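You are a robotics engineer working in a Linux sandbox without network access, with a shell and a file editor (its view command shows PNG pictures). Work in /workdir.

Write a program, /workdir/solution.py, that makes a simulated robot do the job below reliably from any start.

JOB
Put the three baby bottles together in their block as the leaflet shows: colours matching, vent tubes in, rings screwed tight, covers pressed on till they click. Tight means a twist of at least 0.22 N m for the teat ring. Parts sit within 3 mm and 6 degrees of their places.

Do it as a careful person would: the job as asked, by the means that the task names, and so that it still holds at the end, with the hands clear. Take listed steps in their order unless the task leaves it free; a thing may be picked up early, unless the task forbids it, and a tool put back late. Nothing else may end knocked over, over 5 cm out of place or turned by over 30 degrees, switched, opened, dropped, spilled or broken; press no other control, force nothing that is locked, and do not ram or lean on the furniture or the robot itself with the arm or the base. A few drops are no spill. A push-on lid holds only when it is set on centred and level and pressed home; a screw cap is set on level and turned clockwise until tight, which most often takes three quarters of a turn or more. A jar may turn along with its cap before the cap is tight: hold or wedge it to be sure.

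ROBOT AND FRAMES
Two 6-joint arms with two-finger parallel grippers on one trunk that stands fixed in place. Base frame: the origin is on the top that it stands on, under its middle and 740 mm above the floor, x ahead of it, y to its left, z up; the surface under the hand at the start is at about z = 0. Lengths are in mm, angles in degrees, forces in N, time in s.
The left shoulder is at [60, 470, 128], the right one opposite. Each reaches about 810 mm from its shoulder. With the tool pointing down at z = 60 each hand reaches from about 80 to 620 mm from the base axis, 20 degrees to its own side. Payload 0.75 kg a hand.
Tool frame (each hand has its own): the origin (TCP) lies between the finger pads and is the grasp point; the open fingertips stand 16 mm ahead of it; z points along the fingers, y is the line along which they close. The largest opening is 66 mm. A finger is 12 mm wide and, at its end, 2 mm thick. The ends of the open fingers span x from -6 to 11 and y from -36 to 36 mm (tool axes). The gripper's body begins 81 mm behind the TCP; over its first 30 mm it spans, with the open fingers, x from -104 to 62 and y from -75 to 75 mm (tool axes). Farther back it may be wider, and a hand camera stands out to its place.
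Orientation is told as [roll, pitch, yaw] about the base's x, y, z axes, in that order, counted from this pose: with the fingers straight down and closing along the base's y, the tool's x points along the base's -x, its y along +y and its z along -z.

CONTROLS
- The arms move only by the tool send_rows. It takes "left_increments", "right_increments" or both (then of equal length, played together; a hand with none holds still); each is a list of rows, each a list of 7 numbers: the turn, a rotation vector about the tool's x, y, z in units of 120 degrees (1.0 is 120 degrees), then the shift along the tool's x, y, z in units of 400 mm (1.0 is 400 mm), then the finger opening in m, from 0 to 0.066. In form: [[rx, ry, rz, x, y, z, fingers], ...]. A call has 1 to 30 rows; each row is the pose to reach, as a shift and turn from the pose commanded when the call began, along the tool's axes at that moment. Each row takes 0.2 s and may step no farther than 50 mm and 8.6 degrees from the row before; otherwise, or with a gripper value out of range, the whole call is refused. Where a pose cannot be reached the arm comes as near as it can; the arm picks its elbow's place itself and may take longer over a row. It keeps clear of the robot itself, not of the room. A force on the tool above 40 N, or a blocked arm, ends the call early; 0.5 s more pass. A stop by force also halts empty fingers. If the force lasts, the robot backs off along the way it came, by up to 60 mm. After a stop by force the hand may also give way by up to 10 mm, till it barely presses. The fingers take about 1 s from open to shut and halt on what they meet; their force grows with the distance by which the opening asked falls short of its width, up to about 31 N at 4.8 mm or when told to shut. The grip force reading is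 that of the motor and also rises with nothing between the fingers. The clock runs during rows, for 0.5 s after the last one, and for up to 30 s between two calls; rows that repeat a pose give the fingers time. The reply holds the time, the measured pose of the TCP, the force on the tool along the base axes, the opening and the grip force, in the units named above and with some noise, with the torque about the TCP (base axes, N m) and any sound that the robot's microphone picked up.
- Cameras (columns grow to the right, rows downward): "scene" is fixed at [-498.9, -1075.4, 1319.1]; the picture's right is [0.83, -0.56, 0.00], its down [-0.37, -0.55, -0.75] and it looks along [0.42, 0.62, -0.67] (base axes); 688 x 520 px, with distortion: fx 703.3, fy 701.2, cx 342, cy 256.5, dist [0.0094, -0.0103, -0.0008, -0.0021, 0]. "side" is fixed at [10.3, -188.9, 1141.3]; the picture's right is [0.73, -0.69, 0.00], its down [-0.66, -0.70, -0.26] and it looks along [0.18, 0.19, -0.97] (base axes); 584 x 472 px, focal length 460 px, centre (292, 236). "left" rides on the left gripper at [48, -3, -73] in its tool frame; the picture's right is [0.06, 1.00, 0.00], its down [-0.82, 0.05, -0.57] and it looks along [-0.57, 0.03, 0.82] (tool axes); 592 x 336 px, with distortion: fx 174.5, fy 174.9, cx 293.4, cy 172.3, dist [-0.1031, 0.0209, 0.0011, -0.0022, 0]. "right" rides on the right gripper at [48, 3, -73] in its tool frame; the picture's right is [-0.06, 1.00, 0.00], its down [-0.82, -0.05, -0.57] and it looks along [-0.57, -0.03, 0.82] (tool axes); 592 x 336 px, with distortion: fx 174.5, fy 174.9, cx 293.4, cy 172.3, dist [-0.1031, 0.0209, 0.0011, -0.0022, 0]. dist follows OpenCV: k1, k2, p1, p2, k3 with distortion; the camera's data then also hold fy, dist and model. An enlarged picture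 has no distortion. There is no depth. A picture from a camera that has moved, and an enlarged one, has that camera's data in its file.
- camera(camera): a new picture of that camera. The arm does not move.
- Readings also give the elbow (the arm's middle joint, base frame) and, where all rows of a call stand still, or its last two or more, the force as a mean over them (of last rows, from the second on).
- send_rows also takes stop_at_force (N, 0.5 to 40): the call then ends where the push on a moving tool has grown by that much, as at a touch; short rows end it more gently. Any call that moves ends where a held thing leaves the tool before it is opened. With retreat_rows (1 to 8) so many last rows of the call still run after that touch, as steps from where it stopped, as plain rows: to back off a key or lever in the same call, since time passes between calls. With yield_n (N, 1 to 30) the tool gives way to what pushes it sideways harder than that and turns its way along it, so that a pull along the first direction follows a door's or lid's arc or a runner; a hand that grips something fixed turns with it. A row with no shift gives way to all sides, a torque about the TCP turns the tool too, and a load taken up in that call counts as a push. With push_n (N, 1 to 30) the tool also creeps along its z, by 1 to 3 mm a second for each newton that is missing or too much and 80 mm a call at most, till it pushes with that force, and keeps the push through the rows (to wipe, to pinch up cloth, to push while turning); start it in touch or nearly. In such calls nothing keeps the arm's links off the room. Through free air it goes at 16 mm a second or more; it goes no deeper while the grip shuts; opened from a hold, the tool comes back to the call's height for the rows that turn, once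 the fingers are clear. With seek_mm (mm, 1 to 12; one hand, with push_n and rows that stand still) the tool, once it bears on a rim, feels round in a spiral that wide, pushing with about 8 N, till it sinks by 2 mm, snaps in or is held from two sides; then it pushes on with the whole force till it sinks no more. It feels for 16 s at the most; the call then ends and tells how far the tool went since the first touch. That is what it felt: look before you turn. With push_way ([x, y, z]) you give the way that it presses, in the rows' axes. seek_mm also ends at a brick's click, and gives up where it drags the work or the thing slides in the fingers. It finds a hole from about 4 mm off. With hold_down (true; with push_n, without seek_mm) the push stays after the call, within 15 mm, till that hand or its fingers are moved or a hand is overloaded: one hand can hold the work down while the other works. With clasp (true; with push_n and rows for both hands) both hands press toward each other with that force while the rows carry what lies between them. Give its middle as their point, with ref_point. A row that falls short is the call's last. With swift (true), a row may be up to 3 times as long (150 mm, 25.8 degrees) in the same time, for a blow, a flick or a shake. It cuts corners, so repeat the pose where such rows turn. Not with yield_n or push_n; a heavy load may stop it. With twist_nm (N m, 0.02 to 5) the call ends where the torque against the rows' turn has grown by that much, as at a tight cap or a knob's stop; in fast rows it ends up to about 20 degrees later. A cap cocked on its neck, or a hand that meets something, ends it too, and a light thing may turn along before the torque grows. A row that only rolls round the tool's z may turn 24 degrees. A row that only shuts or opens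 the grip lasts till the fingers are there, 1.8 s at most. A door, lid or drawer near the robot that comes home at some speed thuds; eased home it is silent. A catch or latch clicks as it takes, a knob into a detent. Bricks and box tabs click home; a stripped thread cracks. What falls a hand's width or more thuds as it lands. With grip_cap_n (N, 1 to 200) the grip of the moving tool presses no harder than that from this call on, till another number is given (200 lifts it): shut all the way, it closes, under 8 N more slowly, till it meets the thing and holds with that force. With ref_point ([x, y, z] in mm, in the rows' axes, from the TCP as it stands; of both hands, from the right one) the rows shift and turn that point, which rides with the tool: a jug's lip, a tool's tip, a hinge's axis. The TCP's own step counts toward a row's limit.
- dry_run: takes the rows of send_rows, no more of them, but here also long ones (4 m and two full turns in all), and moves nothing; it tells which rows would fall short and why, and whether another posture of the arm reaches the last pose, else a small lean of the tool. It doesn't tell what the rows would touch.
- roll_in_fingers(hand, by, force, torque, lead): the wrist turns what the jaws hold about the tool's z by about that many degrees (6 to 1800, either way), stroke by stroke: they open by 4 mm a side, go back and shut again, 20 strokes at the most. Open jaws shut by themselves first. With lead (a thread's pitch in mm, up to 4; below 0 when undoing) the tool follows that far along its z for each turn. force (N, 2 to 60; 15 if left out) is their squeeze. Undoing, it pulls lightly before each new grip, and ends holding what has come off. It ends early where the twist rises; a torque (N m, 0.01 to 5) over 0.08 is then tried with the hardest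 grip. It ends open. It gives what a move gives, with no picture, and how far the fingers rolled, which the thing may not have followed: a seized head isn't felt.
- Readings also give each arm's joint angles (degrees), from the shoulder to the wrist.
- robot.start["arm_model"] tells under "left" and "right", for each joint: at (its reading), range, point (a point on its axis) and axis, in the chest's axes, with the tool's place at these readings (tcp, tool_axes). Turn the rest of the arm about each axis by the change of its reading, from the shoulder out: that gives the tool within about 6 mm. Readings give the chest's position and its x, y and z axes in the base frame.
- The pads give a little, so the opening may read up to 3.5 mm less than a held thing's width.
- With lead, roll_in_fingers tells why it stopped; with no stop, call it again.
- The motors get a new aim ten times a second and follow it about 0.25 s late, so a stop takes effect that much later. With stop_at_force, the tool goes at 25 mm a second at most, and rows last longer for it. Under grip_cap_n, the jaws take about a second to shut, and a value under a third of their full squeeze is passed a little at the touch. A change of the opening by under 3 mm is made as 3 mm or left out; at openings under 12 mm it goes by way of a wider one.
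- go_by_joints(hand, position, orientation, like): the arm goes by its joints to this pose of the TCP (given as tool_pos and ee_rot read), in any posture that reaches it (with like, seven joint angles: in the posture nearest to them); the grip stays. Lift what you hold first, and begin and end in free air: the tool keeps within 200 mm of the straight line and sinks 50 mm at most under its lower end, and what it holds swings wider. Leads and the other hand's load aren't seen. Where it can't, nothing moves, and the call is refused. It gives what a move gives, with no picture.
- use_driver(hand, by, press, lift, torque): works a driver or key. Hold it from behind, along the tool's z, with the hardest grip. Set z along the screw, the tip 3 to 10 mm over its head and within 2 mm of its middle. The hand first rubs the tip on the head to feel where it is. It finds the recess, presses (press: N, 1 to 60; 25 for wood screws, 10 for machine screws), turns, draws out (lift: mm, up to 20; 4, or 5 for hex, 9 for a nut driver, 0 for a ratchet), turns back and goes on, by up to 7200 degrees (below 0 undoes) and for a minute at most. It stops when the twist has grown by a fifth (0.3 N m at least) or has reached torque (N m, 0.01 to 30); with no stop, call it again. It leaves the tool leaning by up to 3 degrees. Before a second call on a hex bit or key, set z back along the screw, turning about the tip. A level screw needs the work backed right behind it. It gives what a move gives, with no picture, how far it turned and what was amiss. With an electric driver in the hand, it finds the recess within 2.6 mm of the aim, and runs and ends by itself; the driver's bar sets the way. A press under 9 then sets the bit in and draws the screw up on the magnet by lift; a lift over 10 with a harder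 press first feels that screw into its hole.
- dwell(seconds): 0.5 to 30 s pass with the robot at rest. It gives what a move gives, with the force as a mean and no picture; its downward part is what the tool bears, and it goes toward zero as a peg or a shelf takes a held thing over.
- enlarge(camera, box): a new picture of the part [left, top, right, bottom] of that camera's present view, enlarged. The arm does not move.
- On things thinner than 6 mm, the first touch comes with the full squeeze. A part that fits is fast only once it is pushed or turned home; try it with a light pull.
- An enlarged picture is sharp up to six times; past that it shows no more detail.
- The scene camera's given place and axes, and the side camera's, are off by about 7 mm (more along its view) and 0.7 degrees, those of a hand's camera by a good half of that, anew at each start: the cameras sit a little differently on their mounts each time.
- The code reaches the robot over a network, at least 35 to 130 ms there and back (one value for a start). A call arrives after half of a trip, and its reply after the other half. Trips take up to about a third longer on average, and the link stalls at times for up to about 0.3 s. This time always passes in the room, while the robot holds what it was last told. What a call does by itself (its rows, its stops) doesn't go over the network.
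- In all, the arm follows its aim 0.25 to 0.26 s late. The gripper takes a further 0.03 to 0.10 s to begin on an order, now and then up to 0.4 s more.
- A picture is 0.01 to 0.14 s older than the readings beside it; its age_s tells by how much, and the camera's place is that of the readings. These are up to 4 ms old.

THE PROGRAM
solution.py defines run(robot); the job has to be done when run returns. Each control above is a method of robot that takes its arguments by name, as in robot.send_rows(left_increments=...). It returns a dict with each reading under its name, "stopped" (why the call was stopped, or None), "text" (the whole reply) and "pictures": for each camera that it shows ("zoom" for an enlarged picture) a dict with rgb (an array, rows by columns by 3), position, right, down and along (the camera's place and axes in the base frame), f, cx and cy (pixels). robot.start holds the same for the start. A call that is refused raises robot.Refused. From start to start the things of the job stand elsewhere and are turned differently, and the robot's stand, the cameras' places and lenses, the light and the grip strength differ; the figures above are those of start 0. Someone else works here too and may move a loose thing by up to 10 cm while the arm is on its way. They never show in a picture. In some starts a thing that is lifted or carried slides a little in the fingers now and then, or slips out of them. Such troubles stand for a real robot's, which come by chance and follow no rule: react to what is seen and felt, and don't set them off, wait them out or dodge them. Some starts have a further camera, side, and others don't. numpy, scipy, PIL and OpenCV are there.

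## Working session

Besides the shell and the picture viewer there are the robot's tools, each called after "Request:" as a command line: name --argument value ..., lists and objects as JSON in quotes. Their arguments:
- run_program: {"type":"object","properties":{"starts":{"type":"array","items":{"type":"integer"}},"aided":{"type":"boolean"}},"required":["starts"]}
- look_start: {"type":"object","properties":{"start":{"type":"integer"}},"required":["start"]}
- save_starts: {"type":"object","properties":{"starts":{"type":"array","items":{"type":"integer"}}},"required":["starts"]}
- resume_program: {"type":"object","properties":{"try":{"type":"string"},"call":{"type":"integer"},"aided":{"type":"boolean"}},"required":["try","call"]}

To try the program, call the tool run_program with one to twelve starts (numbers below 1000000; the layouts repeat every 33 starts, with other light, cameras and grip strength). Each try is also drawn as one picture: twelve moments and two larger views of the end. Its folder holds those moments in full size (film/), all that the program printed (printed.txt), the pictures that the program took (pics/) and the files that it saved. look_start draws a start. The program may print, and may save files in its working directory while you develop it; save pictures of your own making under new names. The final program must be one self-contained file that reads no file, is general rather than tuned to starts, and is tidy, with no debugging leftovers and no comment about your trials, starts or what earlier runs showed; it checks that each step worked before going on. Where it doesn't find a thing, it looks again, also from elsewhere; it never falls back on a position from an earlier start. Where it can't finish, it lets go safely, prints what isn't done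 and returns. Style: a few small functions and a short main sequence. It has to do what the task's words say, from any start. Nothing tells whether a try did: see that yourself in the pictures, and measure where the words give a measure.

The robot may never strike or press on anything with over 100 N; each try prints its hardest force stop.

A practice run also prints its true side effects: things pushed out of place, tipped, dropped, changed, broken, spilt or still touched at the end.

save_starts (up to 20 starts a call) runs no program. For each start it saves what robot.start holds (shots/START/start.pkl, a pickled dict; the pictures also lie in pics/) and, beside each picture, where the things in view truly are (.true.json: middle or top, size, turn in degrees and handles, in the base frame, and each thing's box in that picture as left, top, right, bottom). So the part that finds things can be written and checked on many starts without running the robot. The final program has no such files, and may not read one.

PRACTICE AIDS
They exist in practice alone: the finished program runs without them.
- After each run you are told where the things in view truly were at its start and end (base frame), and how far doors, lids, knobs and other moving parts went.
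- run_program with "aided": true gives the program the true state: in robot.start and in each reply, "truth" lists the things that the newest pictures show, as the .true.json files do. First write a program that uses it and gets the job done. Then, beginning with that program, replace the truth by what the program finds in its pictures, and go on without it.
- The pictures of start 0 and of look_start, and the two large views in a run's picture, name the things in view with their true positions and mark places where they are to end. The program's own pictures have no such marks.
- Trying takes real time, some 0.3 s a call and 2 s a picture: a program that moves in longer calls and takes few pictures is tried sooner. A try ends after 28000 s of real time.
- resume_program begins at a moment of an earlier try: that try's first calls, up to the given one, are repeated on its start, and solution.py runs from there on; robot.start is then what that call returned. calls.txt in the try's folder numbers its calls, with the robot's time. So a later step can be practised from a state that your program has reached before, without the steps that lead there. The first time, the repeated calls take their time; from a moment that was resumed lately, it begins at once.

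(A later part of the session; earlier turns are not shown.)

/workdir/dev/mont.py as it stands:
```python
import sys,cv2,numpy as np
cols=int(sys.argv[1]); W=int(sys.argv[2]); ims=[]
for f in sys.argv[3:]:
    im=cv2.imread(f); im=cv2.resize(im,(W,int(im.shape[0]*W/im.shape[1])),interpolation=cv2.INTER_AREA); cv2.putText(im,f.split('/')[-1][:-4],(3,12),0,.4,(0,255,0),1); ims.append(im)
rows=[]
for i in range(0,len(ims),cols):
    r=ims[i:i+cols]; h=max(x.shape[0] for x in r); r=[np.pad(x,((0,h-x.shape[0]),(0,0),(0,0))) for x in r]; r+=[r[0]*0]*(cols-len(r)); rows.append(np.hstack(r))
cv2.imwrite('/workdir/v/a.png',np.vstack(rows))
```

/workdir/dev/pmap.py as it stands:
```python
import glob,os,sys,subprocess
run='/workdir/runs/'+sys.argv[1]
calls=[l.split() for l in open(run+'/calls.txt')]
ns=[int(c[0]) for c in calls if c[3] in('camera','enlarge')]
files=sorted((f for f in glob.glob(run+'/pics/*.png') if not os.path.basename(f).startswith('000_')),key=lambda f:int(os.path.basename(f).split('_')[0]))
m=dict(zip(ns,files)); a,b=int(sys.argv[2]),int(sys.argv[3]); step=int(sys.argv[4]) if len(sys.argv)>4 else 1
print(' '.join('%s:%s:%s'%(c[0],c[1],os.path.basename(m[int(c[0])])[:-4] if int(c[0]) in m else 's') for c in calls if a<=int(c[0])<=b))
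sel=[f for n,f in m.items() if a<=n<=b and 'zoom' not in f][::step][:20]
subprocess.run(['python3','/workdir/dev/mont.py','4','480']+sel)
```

View /workdir/v/a.png

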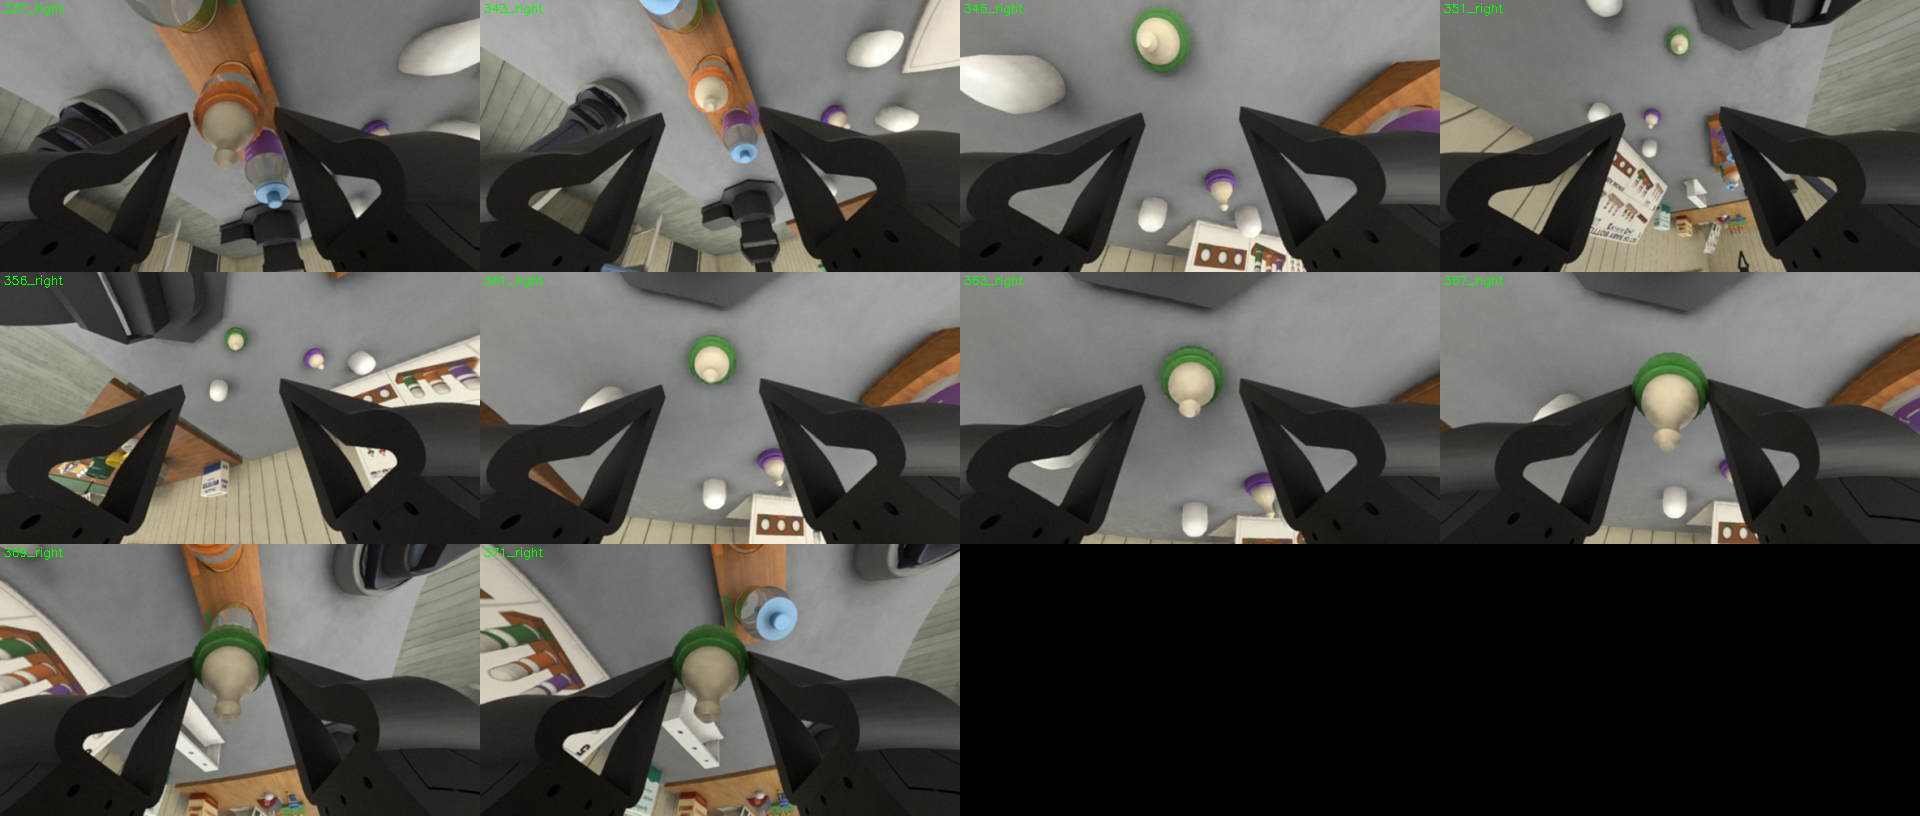

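Request:
run_program --starts '[1001,1011,999,997,1008,1010]'

```text
start 1001: the program ran to its end; ended at 1584 s after 719 calls; force stops 0; side effects: none; picture: runs/064_start1001/film.png
truly, at the start (base frame, mm): bottle block middle [229.0, 33.0, 15.0], turned 30.0 degrees; vented bottle middle [490.0, 306.0, 56.0], turned -81.0 degrees; vent tube middle [275.0, 351.0, 43.0], turned 130.0 degrees; vented bottle middle [268.0, 192.0, 56.0], turned 8.0 degrees; vent tube middle [467.0, 406.0, 43.0], turned -163.0 degrees; vented bottle middle [327.0, 525.0, 56.0], turned 84.0 degrees; vent tube middle [252.0, 435.0, 12.0], turned 5.0 degrees; teat ring middle [261.0, -495.0, 27.0], turned -133.0 degrees; teat cover middle [364.0, -175.0, 25.0], turned 146.0 degrees; teat ring middle [263.0, -175.0, 27.0], turned 164.0 degrees; teat cover middle [148.0, -240.0, 25.0], turned 152.0 degrees; teat ring middle [335.0, -365.0, 27.0], turned 2.0 degrees; teat cover middle [560.0, -359.0, 25.0], turned 26.0 degrees; tube stand middle [405.0, 330.0, 42.0], turned -90.0 degrees; bottle leaflet middle [594.0, -9.0, 133.0], turned -81.0 degrees
truly, at the end (base frame, mm): bottle block middle [229.0, 33.0, 15.0], turned 29.0 degrees; vented bottle middle [146.0, -14.0, 64.0], turned 16.0 degrees; vent tube middle [229.0, 33.0, 92.0], turned -49.0 degrees; vented bottle middle [229.0, 32.0, 64.0], turned 180.0 degrees; vent tube middle [313.0, 79.0, 92.0], turned -40.0 degrees; vented bottle middle [313.0, 80.0, 64.0], turned -138.0 degrees; vent tube middle [147.0, -14.0, 92.0], turned -19.0 degrees; teat ring middle [146.0, -14.0, 135.0], turned -81.0 degrees; teat cover middle [229.0, 32.0, 145.0], turned 173.0 degrees; teat ring middle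 [229.0, 32.0, 135.0], turned -175.0 degrees; teat cover middle [146.0, -14.0, 145.0], turned 164.0 degrees; teat ring middle [313.0, 80.0, 135.0], turned 20.0 degrees; teat cover middle [313.0, 80.0, 145.0], turned 63.0 degrees; tube stand middle [405.0, 330.0, 42.0], turned -90.0 degrees

start 1011: the program ran to its end; ended at 1845 s after 880 calls; force stops 2, the hardest at 40 N; side effects: none; picture: runs/064_start1011/film.png
truly, at the start (base frame, mm): bottle block middle [288.0, 8.0, 15.0], turned 170.0 degrees; vented bottle middle [252.0, 495.0, 56.0], turned -87.0 degrees; vent tube middle [323.0, 556.0, 43.0], turned 114.0 degrees; vented bottle middle [225.0, 140.0, 56.0], turned -135.0 degrees; vent tube middle [365.0, 204.0, 43.0], turned 91.0 degrees; vented bottle middle [254.0, 287.0, 56.0], turned -96.0 degrees; vent tube middle [371.0, 314.0, 15.0], turned 93.0 degrees; teat ring middle [163.0, -134.0, 27.0], turned -104.0 degrees; teat cover middle [341.0, 129.0, 25.0], turned -35.0 degrees; teat ring middle [291.0, -295.0, 27.0], turned -98.0 degrees; teat cover middle [370.0, -250.0, 25.0], turned 127.0 degrees; teat ring middle [353.0, -118.0, 27.0], turned -96.0 degrees; teat cover middle [190.0, -329.0, 25.0], turned -165.0 degrees; bottle leaflet middle [610.0, 115.0, 133.0], turned -93.0 degrees; tube stand middle [421.0, 354.0, 42.0], turned -82.0 degrees
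truly, at the end (base frame, mm): bottle block middle [288.0, 8.0, 15.0], turned 170.0 degrees; vented bottle middle [381.0, -8.0, 64.0], turned -178.0 degrees; vent tube middle [195.0, 24.0, 92.0], turned 30.0 degrees; vented bottle middle [287.0, 8.0, 64.0], turned 92.0 degrees; vent tube middle [287.0, 8.0, 92.0], turned -91.0 degrees; vented bottle middle [194.0, 24.0, 64.0], turned -93.0 degrees; vent tube middle [381.0, -8.0, 92.0], turned 14.0 degrees; teat ring middle [381.0, -8.0, 135.0], turned 2.0 degrees; teat cover middle [287.0, 8.0, 145.0], turned -49.0 degrees; teat ring middle [287.0, 8.0, 135.0], turned -23.0 degrees; teat cover middle [381.0, -8.0, 145.0], turned 146.0 degrees; teat ring middle [194.0, 24.0, 135.0], turned 123.0 degrees; teat cover middle [194.0, 24.0, 145.0], turned -143.0 degrees; tube stand middle [421.0, 354.0, 42.0], turned -82.0 degrees

start 999: the program ran to its end; ended at 1382 s after 646 calls; force stops 0; side effects: none; picture: runs/064_start999/film.png
truly, at the start (base frame, mm): bottle block middle [177.0, -50.0, 15.0], turned 99.0 degrees; vented bottle middle [366.0, 11.0, 56.0], turned 171.0 degrees; vent tube middle [448.0, 296.0, 43.0], turned -113.0 degrees; vented bottle middle [316.0, 93.0, 56.0], turned 115.0 degrees; vent tube middle [199.0, 314.0, 43.0], turned 137.0 degrees; vented bottle middle [256.0, 411.0, 56.0], turned -150.0 degrees; vent tube middle [416.0, 106.0, 42.0], turned -24.0 degrees; teat ring middle [457.0, -309.0, 27.0], turned -134.0 degrees; teat cover middle [216.0, -452.0, 25.0], turned 36.0 degrees; teat ring middle [285.0, -284.0, 27.0], turned -2.0 degrees; teat cover middle [322.0, -183.0, 25.0], turned 160.0 degrees; teat ring middle [208.0, -329.0, 27.0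], turned 157.0 degrees; teat cover middle [296.0, -387.0, 25.0], turned 175.0 degrees; tube stand middle [405.0, 230.0, 42.0], turned -90.0 degrees; bottle leaflet middle [591.0, -38.0, 133.0], turned -83.0 degrees
truly, at the end (base frame, mm): bottle block middle [178.0, -51.0, 15.0], turned 99.0 degrees; vented bottle middle [191.0, -144.0, 64.0], turned 17.0 degrees; vent tube middle [177.0, -51.0, 92.0], turned 26.0 degrees; vented bottle middle [177.0, -51.0, 64.0], turned -46.0 degrees; vent tube middle [191.0, -144.0, 92.0], turned -50.0 degrees; vented bottle middle [164.0, 43.0, 64.0], turned -130.0 degrees; vent tube middle [164.0, 43.0, 92.0], turned 37.0 degrees; teat ring middle [191.0, -144.0, 135.0], turned -72.0 degrees; teat cover middle [191.0, -144.0, 145.0], turned 96.0 degrees; teat ring middle [177.0, -51.0, 135.0], turned 62.0 degrees; teat cover middle [164.0, 43.0, 145.0], turned -175.0 degrees; teat ring middle [164.0, 43.0, 135.0], turned 79.0 degrees; teat cover middle [177.0, -51.0, 145.0], turned -134.0 degrees; tube stand middle [405.0, 230.0, 42.0], turned -90.0 degrees

start 997: the program ran to its end; ended at 1493 s after 681 calls; force stops 0; side effects: none; picture: runs/064_start997/film.png
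truly, at the start (base frame, mm): bottle block middle [218.0, -133.0, 15.0], turned -42.0 degrees; vented bottle middle [184.0, 387.0, 56.0], turned 153.0 degrees; vent tube middle [498.0, 315.0, 43.0], turned 159.0 degrees; vented bottle middle [297.0, 77.0, 56.0], turned 41.0 degrees; vent tube middle [177.0, 131.0, 43.0], turned -170.0 degrees; vented bottle middle [162.0, 298.0, 56.0], turned -19.0 degrees; vent tube middle [286.0, 244.0, 12.0], turned 14.0 degrees; teat ring middle [468.0, -435.0, 27.0], turned 88.0 degrees; teat cover middle [359.0, -325.0, 25.0], turned -143.0 degrees; teat ring middle [278.0, -553.0, 27.0], turned 161.0 degrees; teat cover middle [250.0, -367.0, 25.0], turned -51.0 degrees; teat ring middle [130.0, -328.0, 27.0], turned 169.0 degrees; teat cover middle [403.0, -567.0, 25.0], turned 180.0 degrees; tube stand middle [405.0, 230.0, 42.0], turned -90.0 degrees; spare teats box middle [725.0, 420.0, 75.0], turned -83.0 degrees; bottle leaflet middle [532.0, -124.0, 133.0], turned -83.0 degrees
truly, at the end (base frame, mm): bottle block middle [218.0, -134.0, 15.0], turned -42.0 degrees; vented bottle middle [146.0, -71.0, 64.0], turned -50.0 degrees; vent tube middle [147.0, -71.0, 92.0], turned -57.0 degrees; vented bottle middle [219.0, -134.0, 64.0], turned -131.0 degrees; vent tube middle [219.0, -133.0, 92.0], turned -100.0 degrees; vented bottle middle [289.0, -197.0, 64.0], turned -39.0 degrees; vent tube middle [289.0, -196.0, 92.0], turned -52.0 degrees; teat ring middle [146.0, -71.0, 135.0], turned -178.0 degrees; teat cover middle [289.0, -197.0, 145.0], turned -122.0 degrees; teat ring middle [219.0, -134.0, 135.0], turned -131.0 degrees; teat cover middle [146.0, -71.0, 145.0], turned -2.0 degrees; teat ring middle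 [289.0, -197.0, 135.0], turned 137.0 degrees; teat cover middle [219.0, -134.0, 145.0], turned -97.0 degrees; tube stand middle [405.0, 230.0, 42.0], turned -90.0 degrees

start 1008: the program ran to its end; ended at 1349 s after 626 calls; force stops 0; side effects: none; picture: runs/064_start1008/film.png
truly, at the start (base frame, mm): bottle block middle [270.0, 120.0, 15.0], turned -90.0 degrees; vented bottle middle [243.0, 596.0, 56.0], turned 150.0 degrees; vent tube middle [309.0, 469.0, 43.0], turned 119.0 degrees; vented bottle middle [118.0, 144.0, 56.0], turned -98.0 degrees; vent tube middle [410.0, 160.0, 43.0], turned -20.0 degrees; vented bottle middle [405.0, 242.0, 56.0], turned 40.0 degrees; vent tube middle [192.0, 347.0, 12.0], turned -87.0 degrees; teat ring middle [341.0, -107.0, 27.0], turned 117.0 degrees; teat cover middle [481.0, -201.0, 25.0], turned -8.0 degrees; teat ring middle [307.0, -253.0, 27.0], turned -40.0 degrees; teat cover middle [371.0, 56.0, 25.0], turned -159.0 degrees; teat ring middle [217.0, -298.0, 27.0], turned -139.0 degrees; teat cover middle [541.0, -314.0, 25.0], turned -146.0 degrees; bottle leaflet middle [585.0, 162.0, 133.0], turned -84.0 degrees; tube stand middle [405.0, 430.0, 42.0], turned -90.0 degrees
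truly, at the end (base frame, mm): bottle block middle [270.0, 120.0, 15.0], turned -90.0 degrees; vented bottle middle [271.0, 216.0, 64.0], turned -174.0 degrees; vent tube middle [269.0, 25.0, 92.0], turned -133.0 degrees; vented bottle middle [271.0, 121.0, 64.0], turned 142.0 degrees; vented bottle middle [270.0, 26.0, 64.0], turned -169.0 degrees; vent tube middle [270.0, 216.0, 92.0], turned 102.0 degrees; teat ring middle [271.0, 216.0, 135.0], turned 60.0 degrees; teat cover middle [270.0, 26.0, 145.0], turned 34.0 degrees; teat ring middle [271.0, 121.0, 135.0], turned -99.0 degrees; teat cover middle [271.0, 216.0, 145.0], turned -161.0 degrees; teat ring middle [270.0, 26.0, 135.0], turned -136.0 degrees; teat cover middle [271.0, 121.0, 145.0], turned -126.0 degrees; tube stand middle [405.0, 430.0, 42.0], turned -90.0 degrees

start 1010: the program ran to its end; ended at 1455 s after 685 calls; force stops 0; side effects: none; picture: runs/064_start1010/film.png
truly, at the start (base frame, mm): bottle block middle [268.0, -70.0, 15.0], turned -91.0 degrees; vented bottle middle [114.0, 305.0, 56.0], turned 59.0 degrees; vent tube middle [193.0, 183.0, 43.0], turned 68.0 degrees; vented bottle middle [400.0, -171.0, 56.0], turned -159.0 degrees; vent tube middle [367.0, 29.0, 43.0], turned -61.0 degrees; vented bottle middle [520.0, 267.0, 56.0], turned 97.0 degrees; vent tube middle [437.0, 141.0, 12.0], turned -125.0 degrees; teat ring middle [159.0, -222.0, 27.0], turned -91.0 degrees; teat cover middle [155.0, -116.0, 25.0], turned -136.0 degrees; teat ring middle [260.0, -351.0, 27.0], turned -5.0 degrees; teat cover middle [338.0, -600.0, 25.0], turned -47.0 degrees; teat ring middle [455.0, -430.0, 27.0], turned -48.0 degrees; teat cover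 middle [369.0, -319.0, 25.0], turned -35.0 degrees; tube stand middle [358.0, 260.0, 42.0], turned -61.0 degrees; bottle leaflet middle [590.0, -80.0, 133.0], turned -100.0 degrees
truly, at the end (base frame, mm): bottle block middle [268.0, -71.0, 15.0], turned -91.0 degrees; vented bottle middle [270.0, 25.0, 64.0], turned -159.0 degrees; vent tube middle [266.0, -71.0, 92.0], turned 3.0 degrees; vented bottle middle [267.0, -71.0, 64.0], turned 163.0 degrees; vent tube middle [269.0, 25.0, 92.0], turned 69.0 degrees; vented bottle middle [264.0, -166.0, 64.0], turned -170.0 degrees; vent tube middle [264.0, -165.0, 92.0], turned -6.0 degrees; teat ring middle [270.0, 25.0, 135.0], turned -154.0 degrees; teat cover middle [270.0, 25.0, 145.0], turned -138.0 degrees; teat ring middle [267.0, -71.0, 135.0], turned 158.0 degrees; teat cover middle [267.0, -71.0, 145.0], turned 41.0 degrees; teat ring middle [264.0, -166.0, 135.0], turned -36.0 degrees; teat cover middle [264.0, -166.0, 145.0], turned -6.0 degrees; tube stand middle [357.0, 262.0, 42.0], turned -61.0 degrees
```

```bash
cd /workdir; for r in runs/064_*; do echo $r "printed: [$(head -3 $r/printed.txt)]" enlarges: $(awk '$4=="enlarge"{if($1-p>12)printf "%s%d",(p?"-"p" ":""),$1; p=$1} END{print "-"p}' $r/calls.txt); done; python3 dev/pmap.py 064_start1008 195 420 5 >/dev/null; cp v/a.png v/b.png; python3 dev/mont.py 3 600 $(for r in runs/064_*; do ls $r/film/*.png | tail -1; done); awk '{printf "%s", substr($4,1,1); if($1%100==0) print " "$1} END{print ""}' runs/064_start1011/calls.txt
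```

```text
runs/064_start1001 printed: [] enlarges: -55
runs/064_start1008 printed: [] enlarges: -47
runs/064_start1010 printed: [] enlarges: -53 299-304
runs/064_start1011 printed: [] enlarges: -63 221-226
runs/064_start997 printed: [] enlarges: -57 163-171
runs/064_start999 printed: [] enlarges: -47 197-202
ssceesceesceesceesceessceesceesceesceesceesssceessssceesceesceesscscssscscscsscsscscsscsscscscssscsc 100
scsscssscsscscscssscsscscsscsssscsscsscscssscsscscsscsscscscssscscscsscsssscscscssscscscssscscscsssc 200
sscscsscssscsscssssceesceescscssscscscsscscscscscscscscscsscscscscscscscsscsscsscscsssssssssscssssss 300
sssssscssssssssscsssssscsssssscssssssssscsssssscsssssscssssssssscsssssssscsssscsscscssscscscsscssscs 400
scsscscssssssssssssscssssssssscssssssscsssssssscsssssssscsssssssscsssscsscscssscscscsscscsscscscscsc 500
scscscscscscssscscsscscscscscscscscscscscscscscscscssscscsscsssscscscscscscscscscscscscscscscscscscs 600
cssscscsscscsscscscscscsscsscscscsssssssssscsssssssscssssssscsssssssssssssssssssssssssssscscscssssss 700
scssssssssscssssssscsssssssscssssssssscsssssssscsssssssscsssssssssssscsssscscscssscscscsscsscsscscsc 800
ssssssscsscscssscscscsscscsscsscscscssssssscsscscssscscscsscsscsscscscsssssssscs
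```

View /workdir/v/b.png

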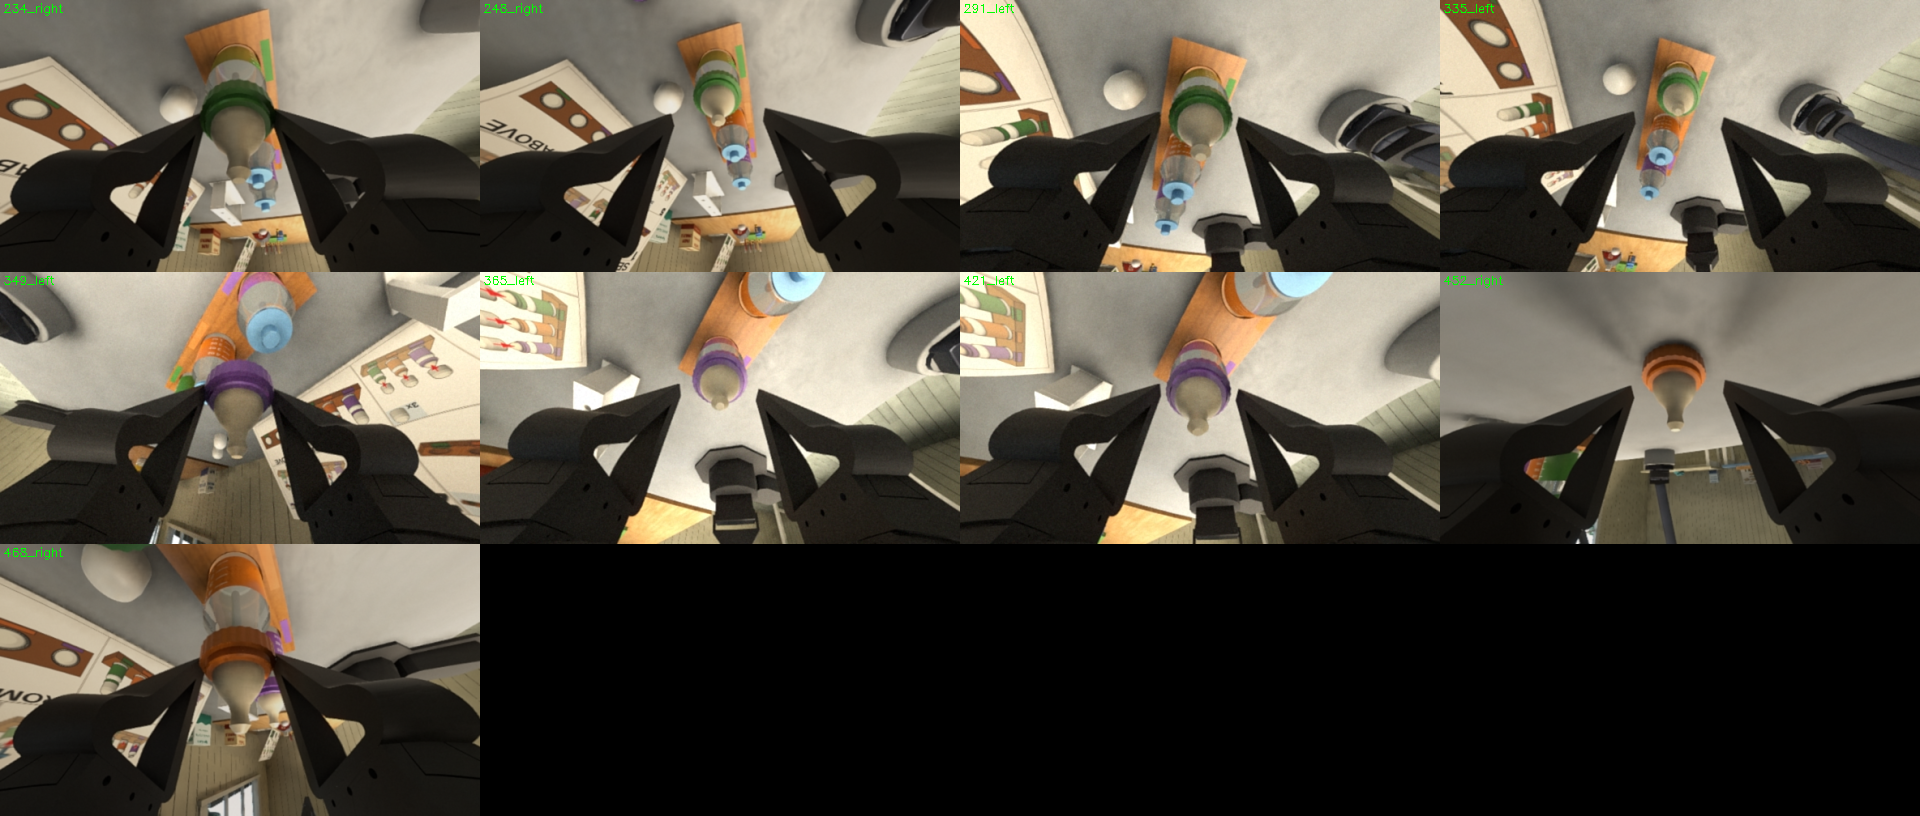

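View /workdir/v/a.png

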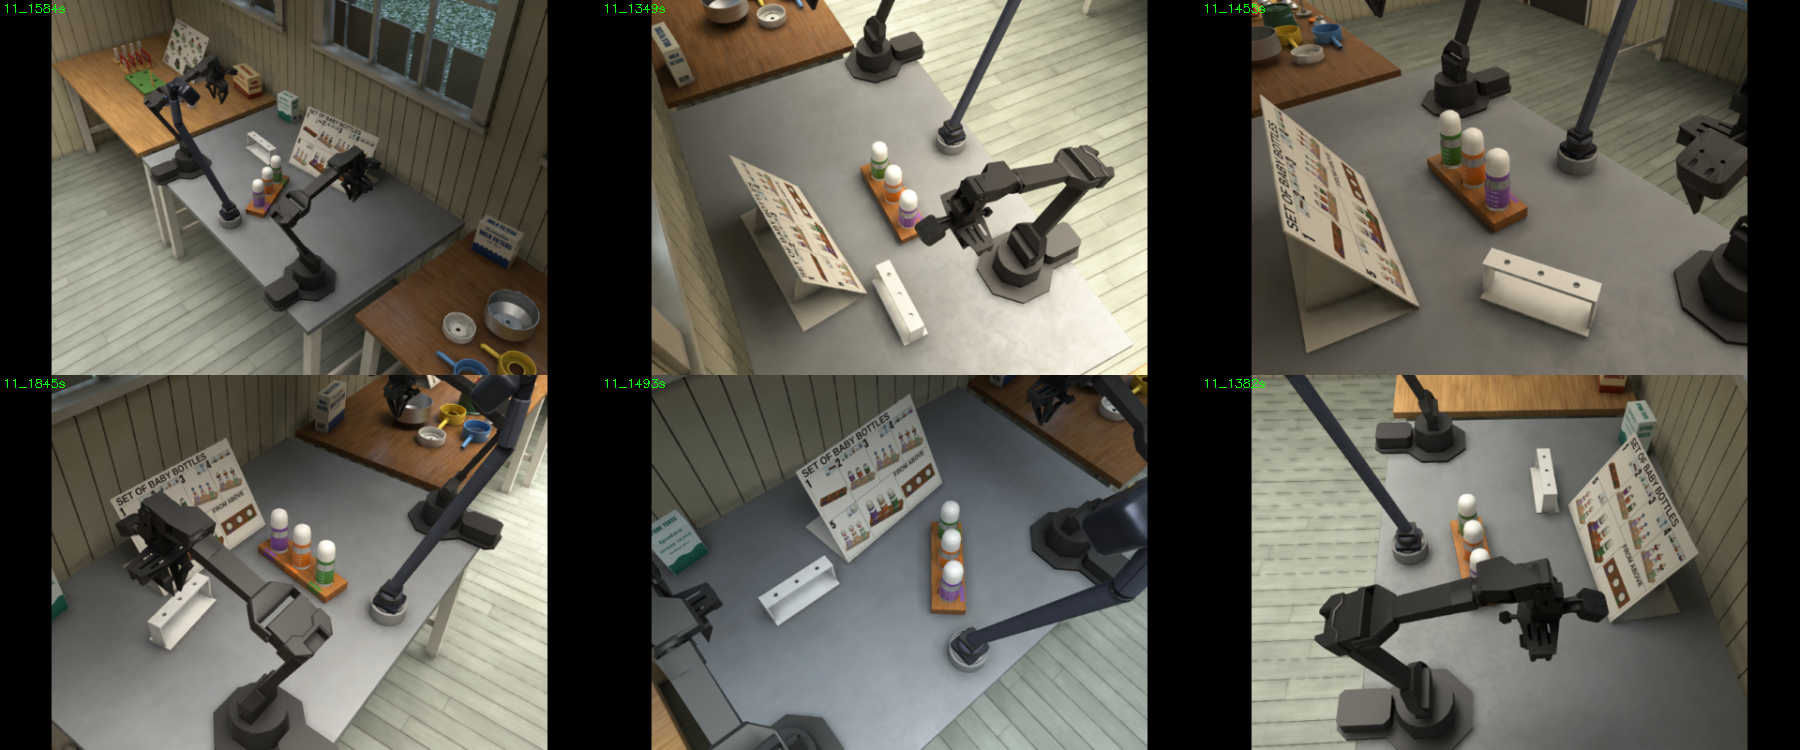

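```bash
cd /workdir; cat > dev/t86.py <<'E'
import glob,os,sys,subprocess
sel=[]
for a in sys.argv[1:]:
    run,n=a.split(':'); run='/workdir/runs/'+run; n=int(n)
    calls=[l.split() for l in open(run+'/calls.txt')]
    ns=[int(c[0]) for c in calls if c[3] in('camera','enlarge')]
    files=sorted((f for f in glob.glob(run+'/pics/*.png') if not os.path.basename(f).startswith('000_')),key=lambda f:int(os.path.basename(f).split('_')[0]))
    full=[(k,f) for k,f in zip(ns,files) if 'zoom' not in f]
    sel+=[f for k,f in full if k<n][-4:]+[f for k,f in full if k>n][:1]
subprocess.run(['python3','/workdir/dev/mont.py','5','400']+sel)
E
python3 dev/t86.py 064_start1010:299 064_start1011:221 064_start997:163 064_start999:197; cp v/a.png v/b.png; python3 dev/pmap.py 064_start1011 470 700 4 > /dev/null
```

```text
(no output)
```

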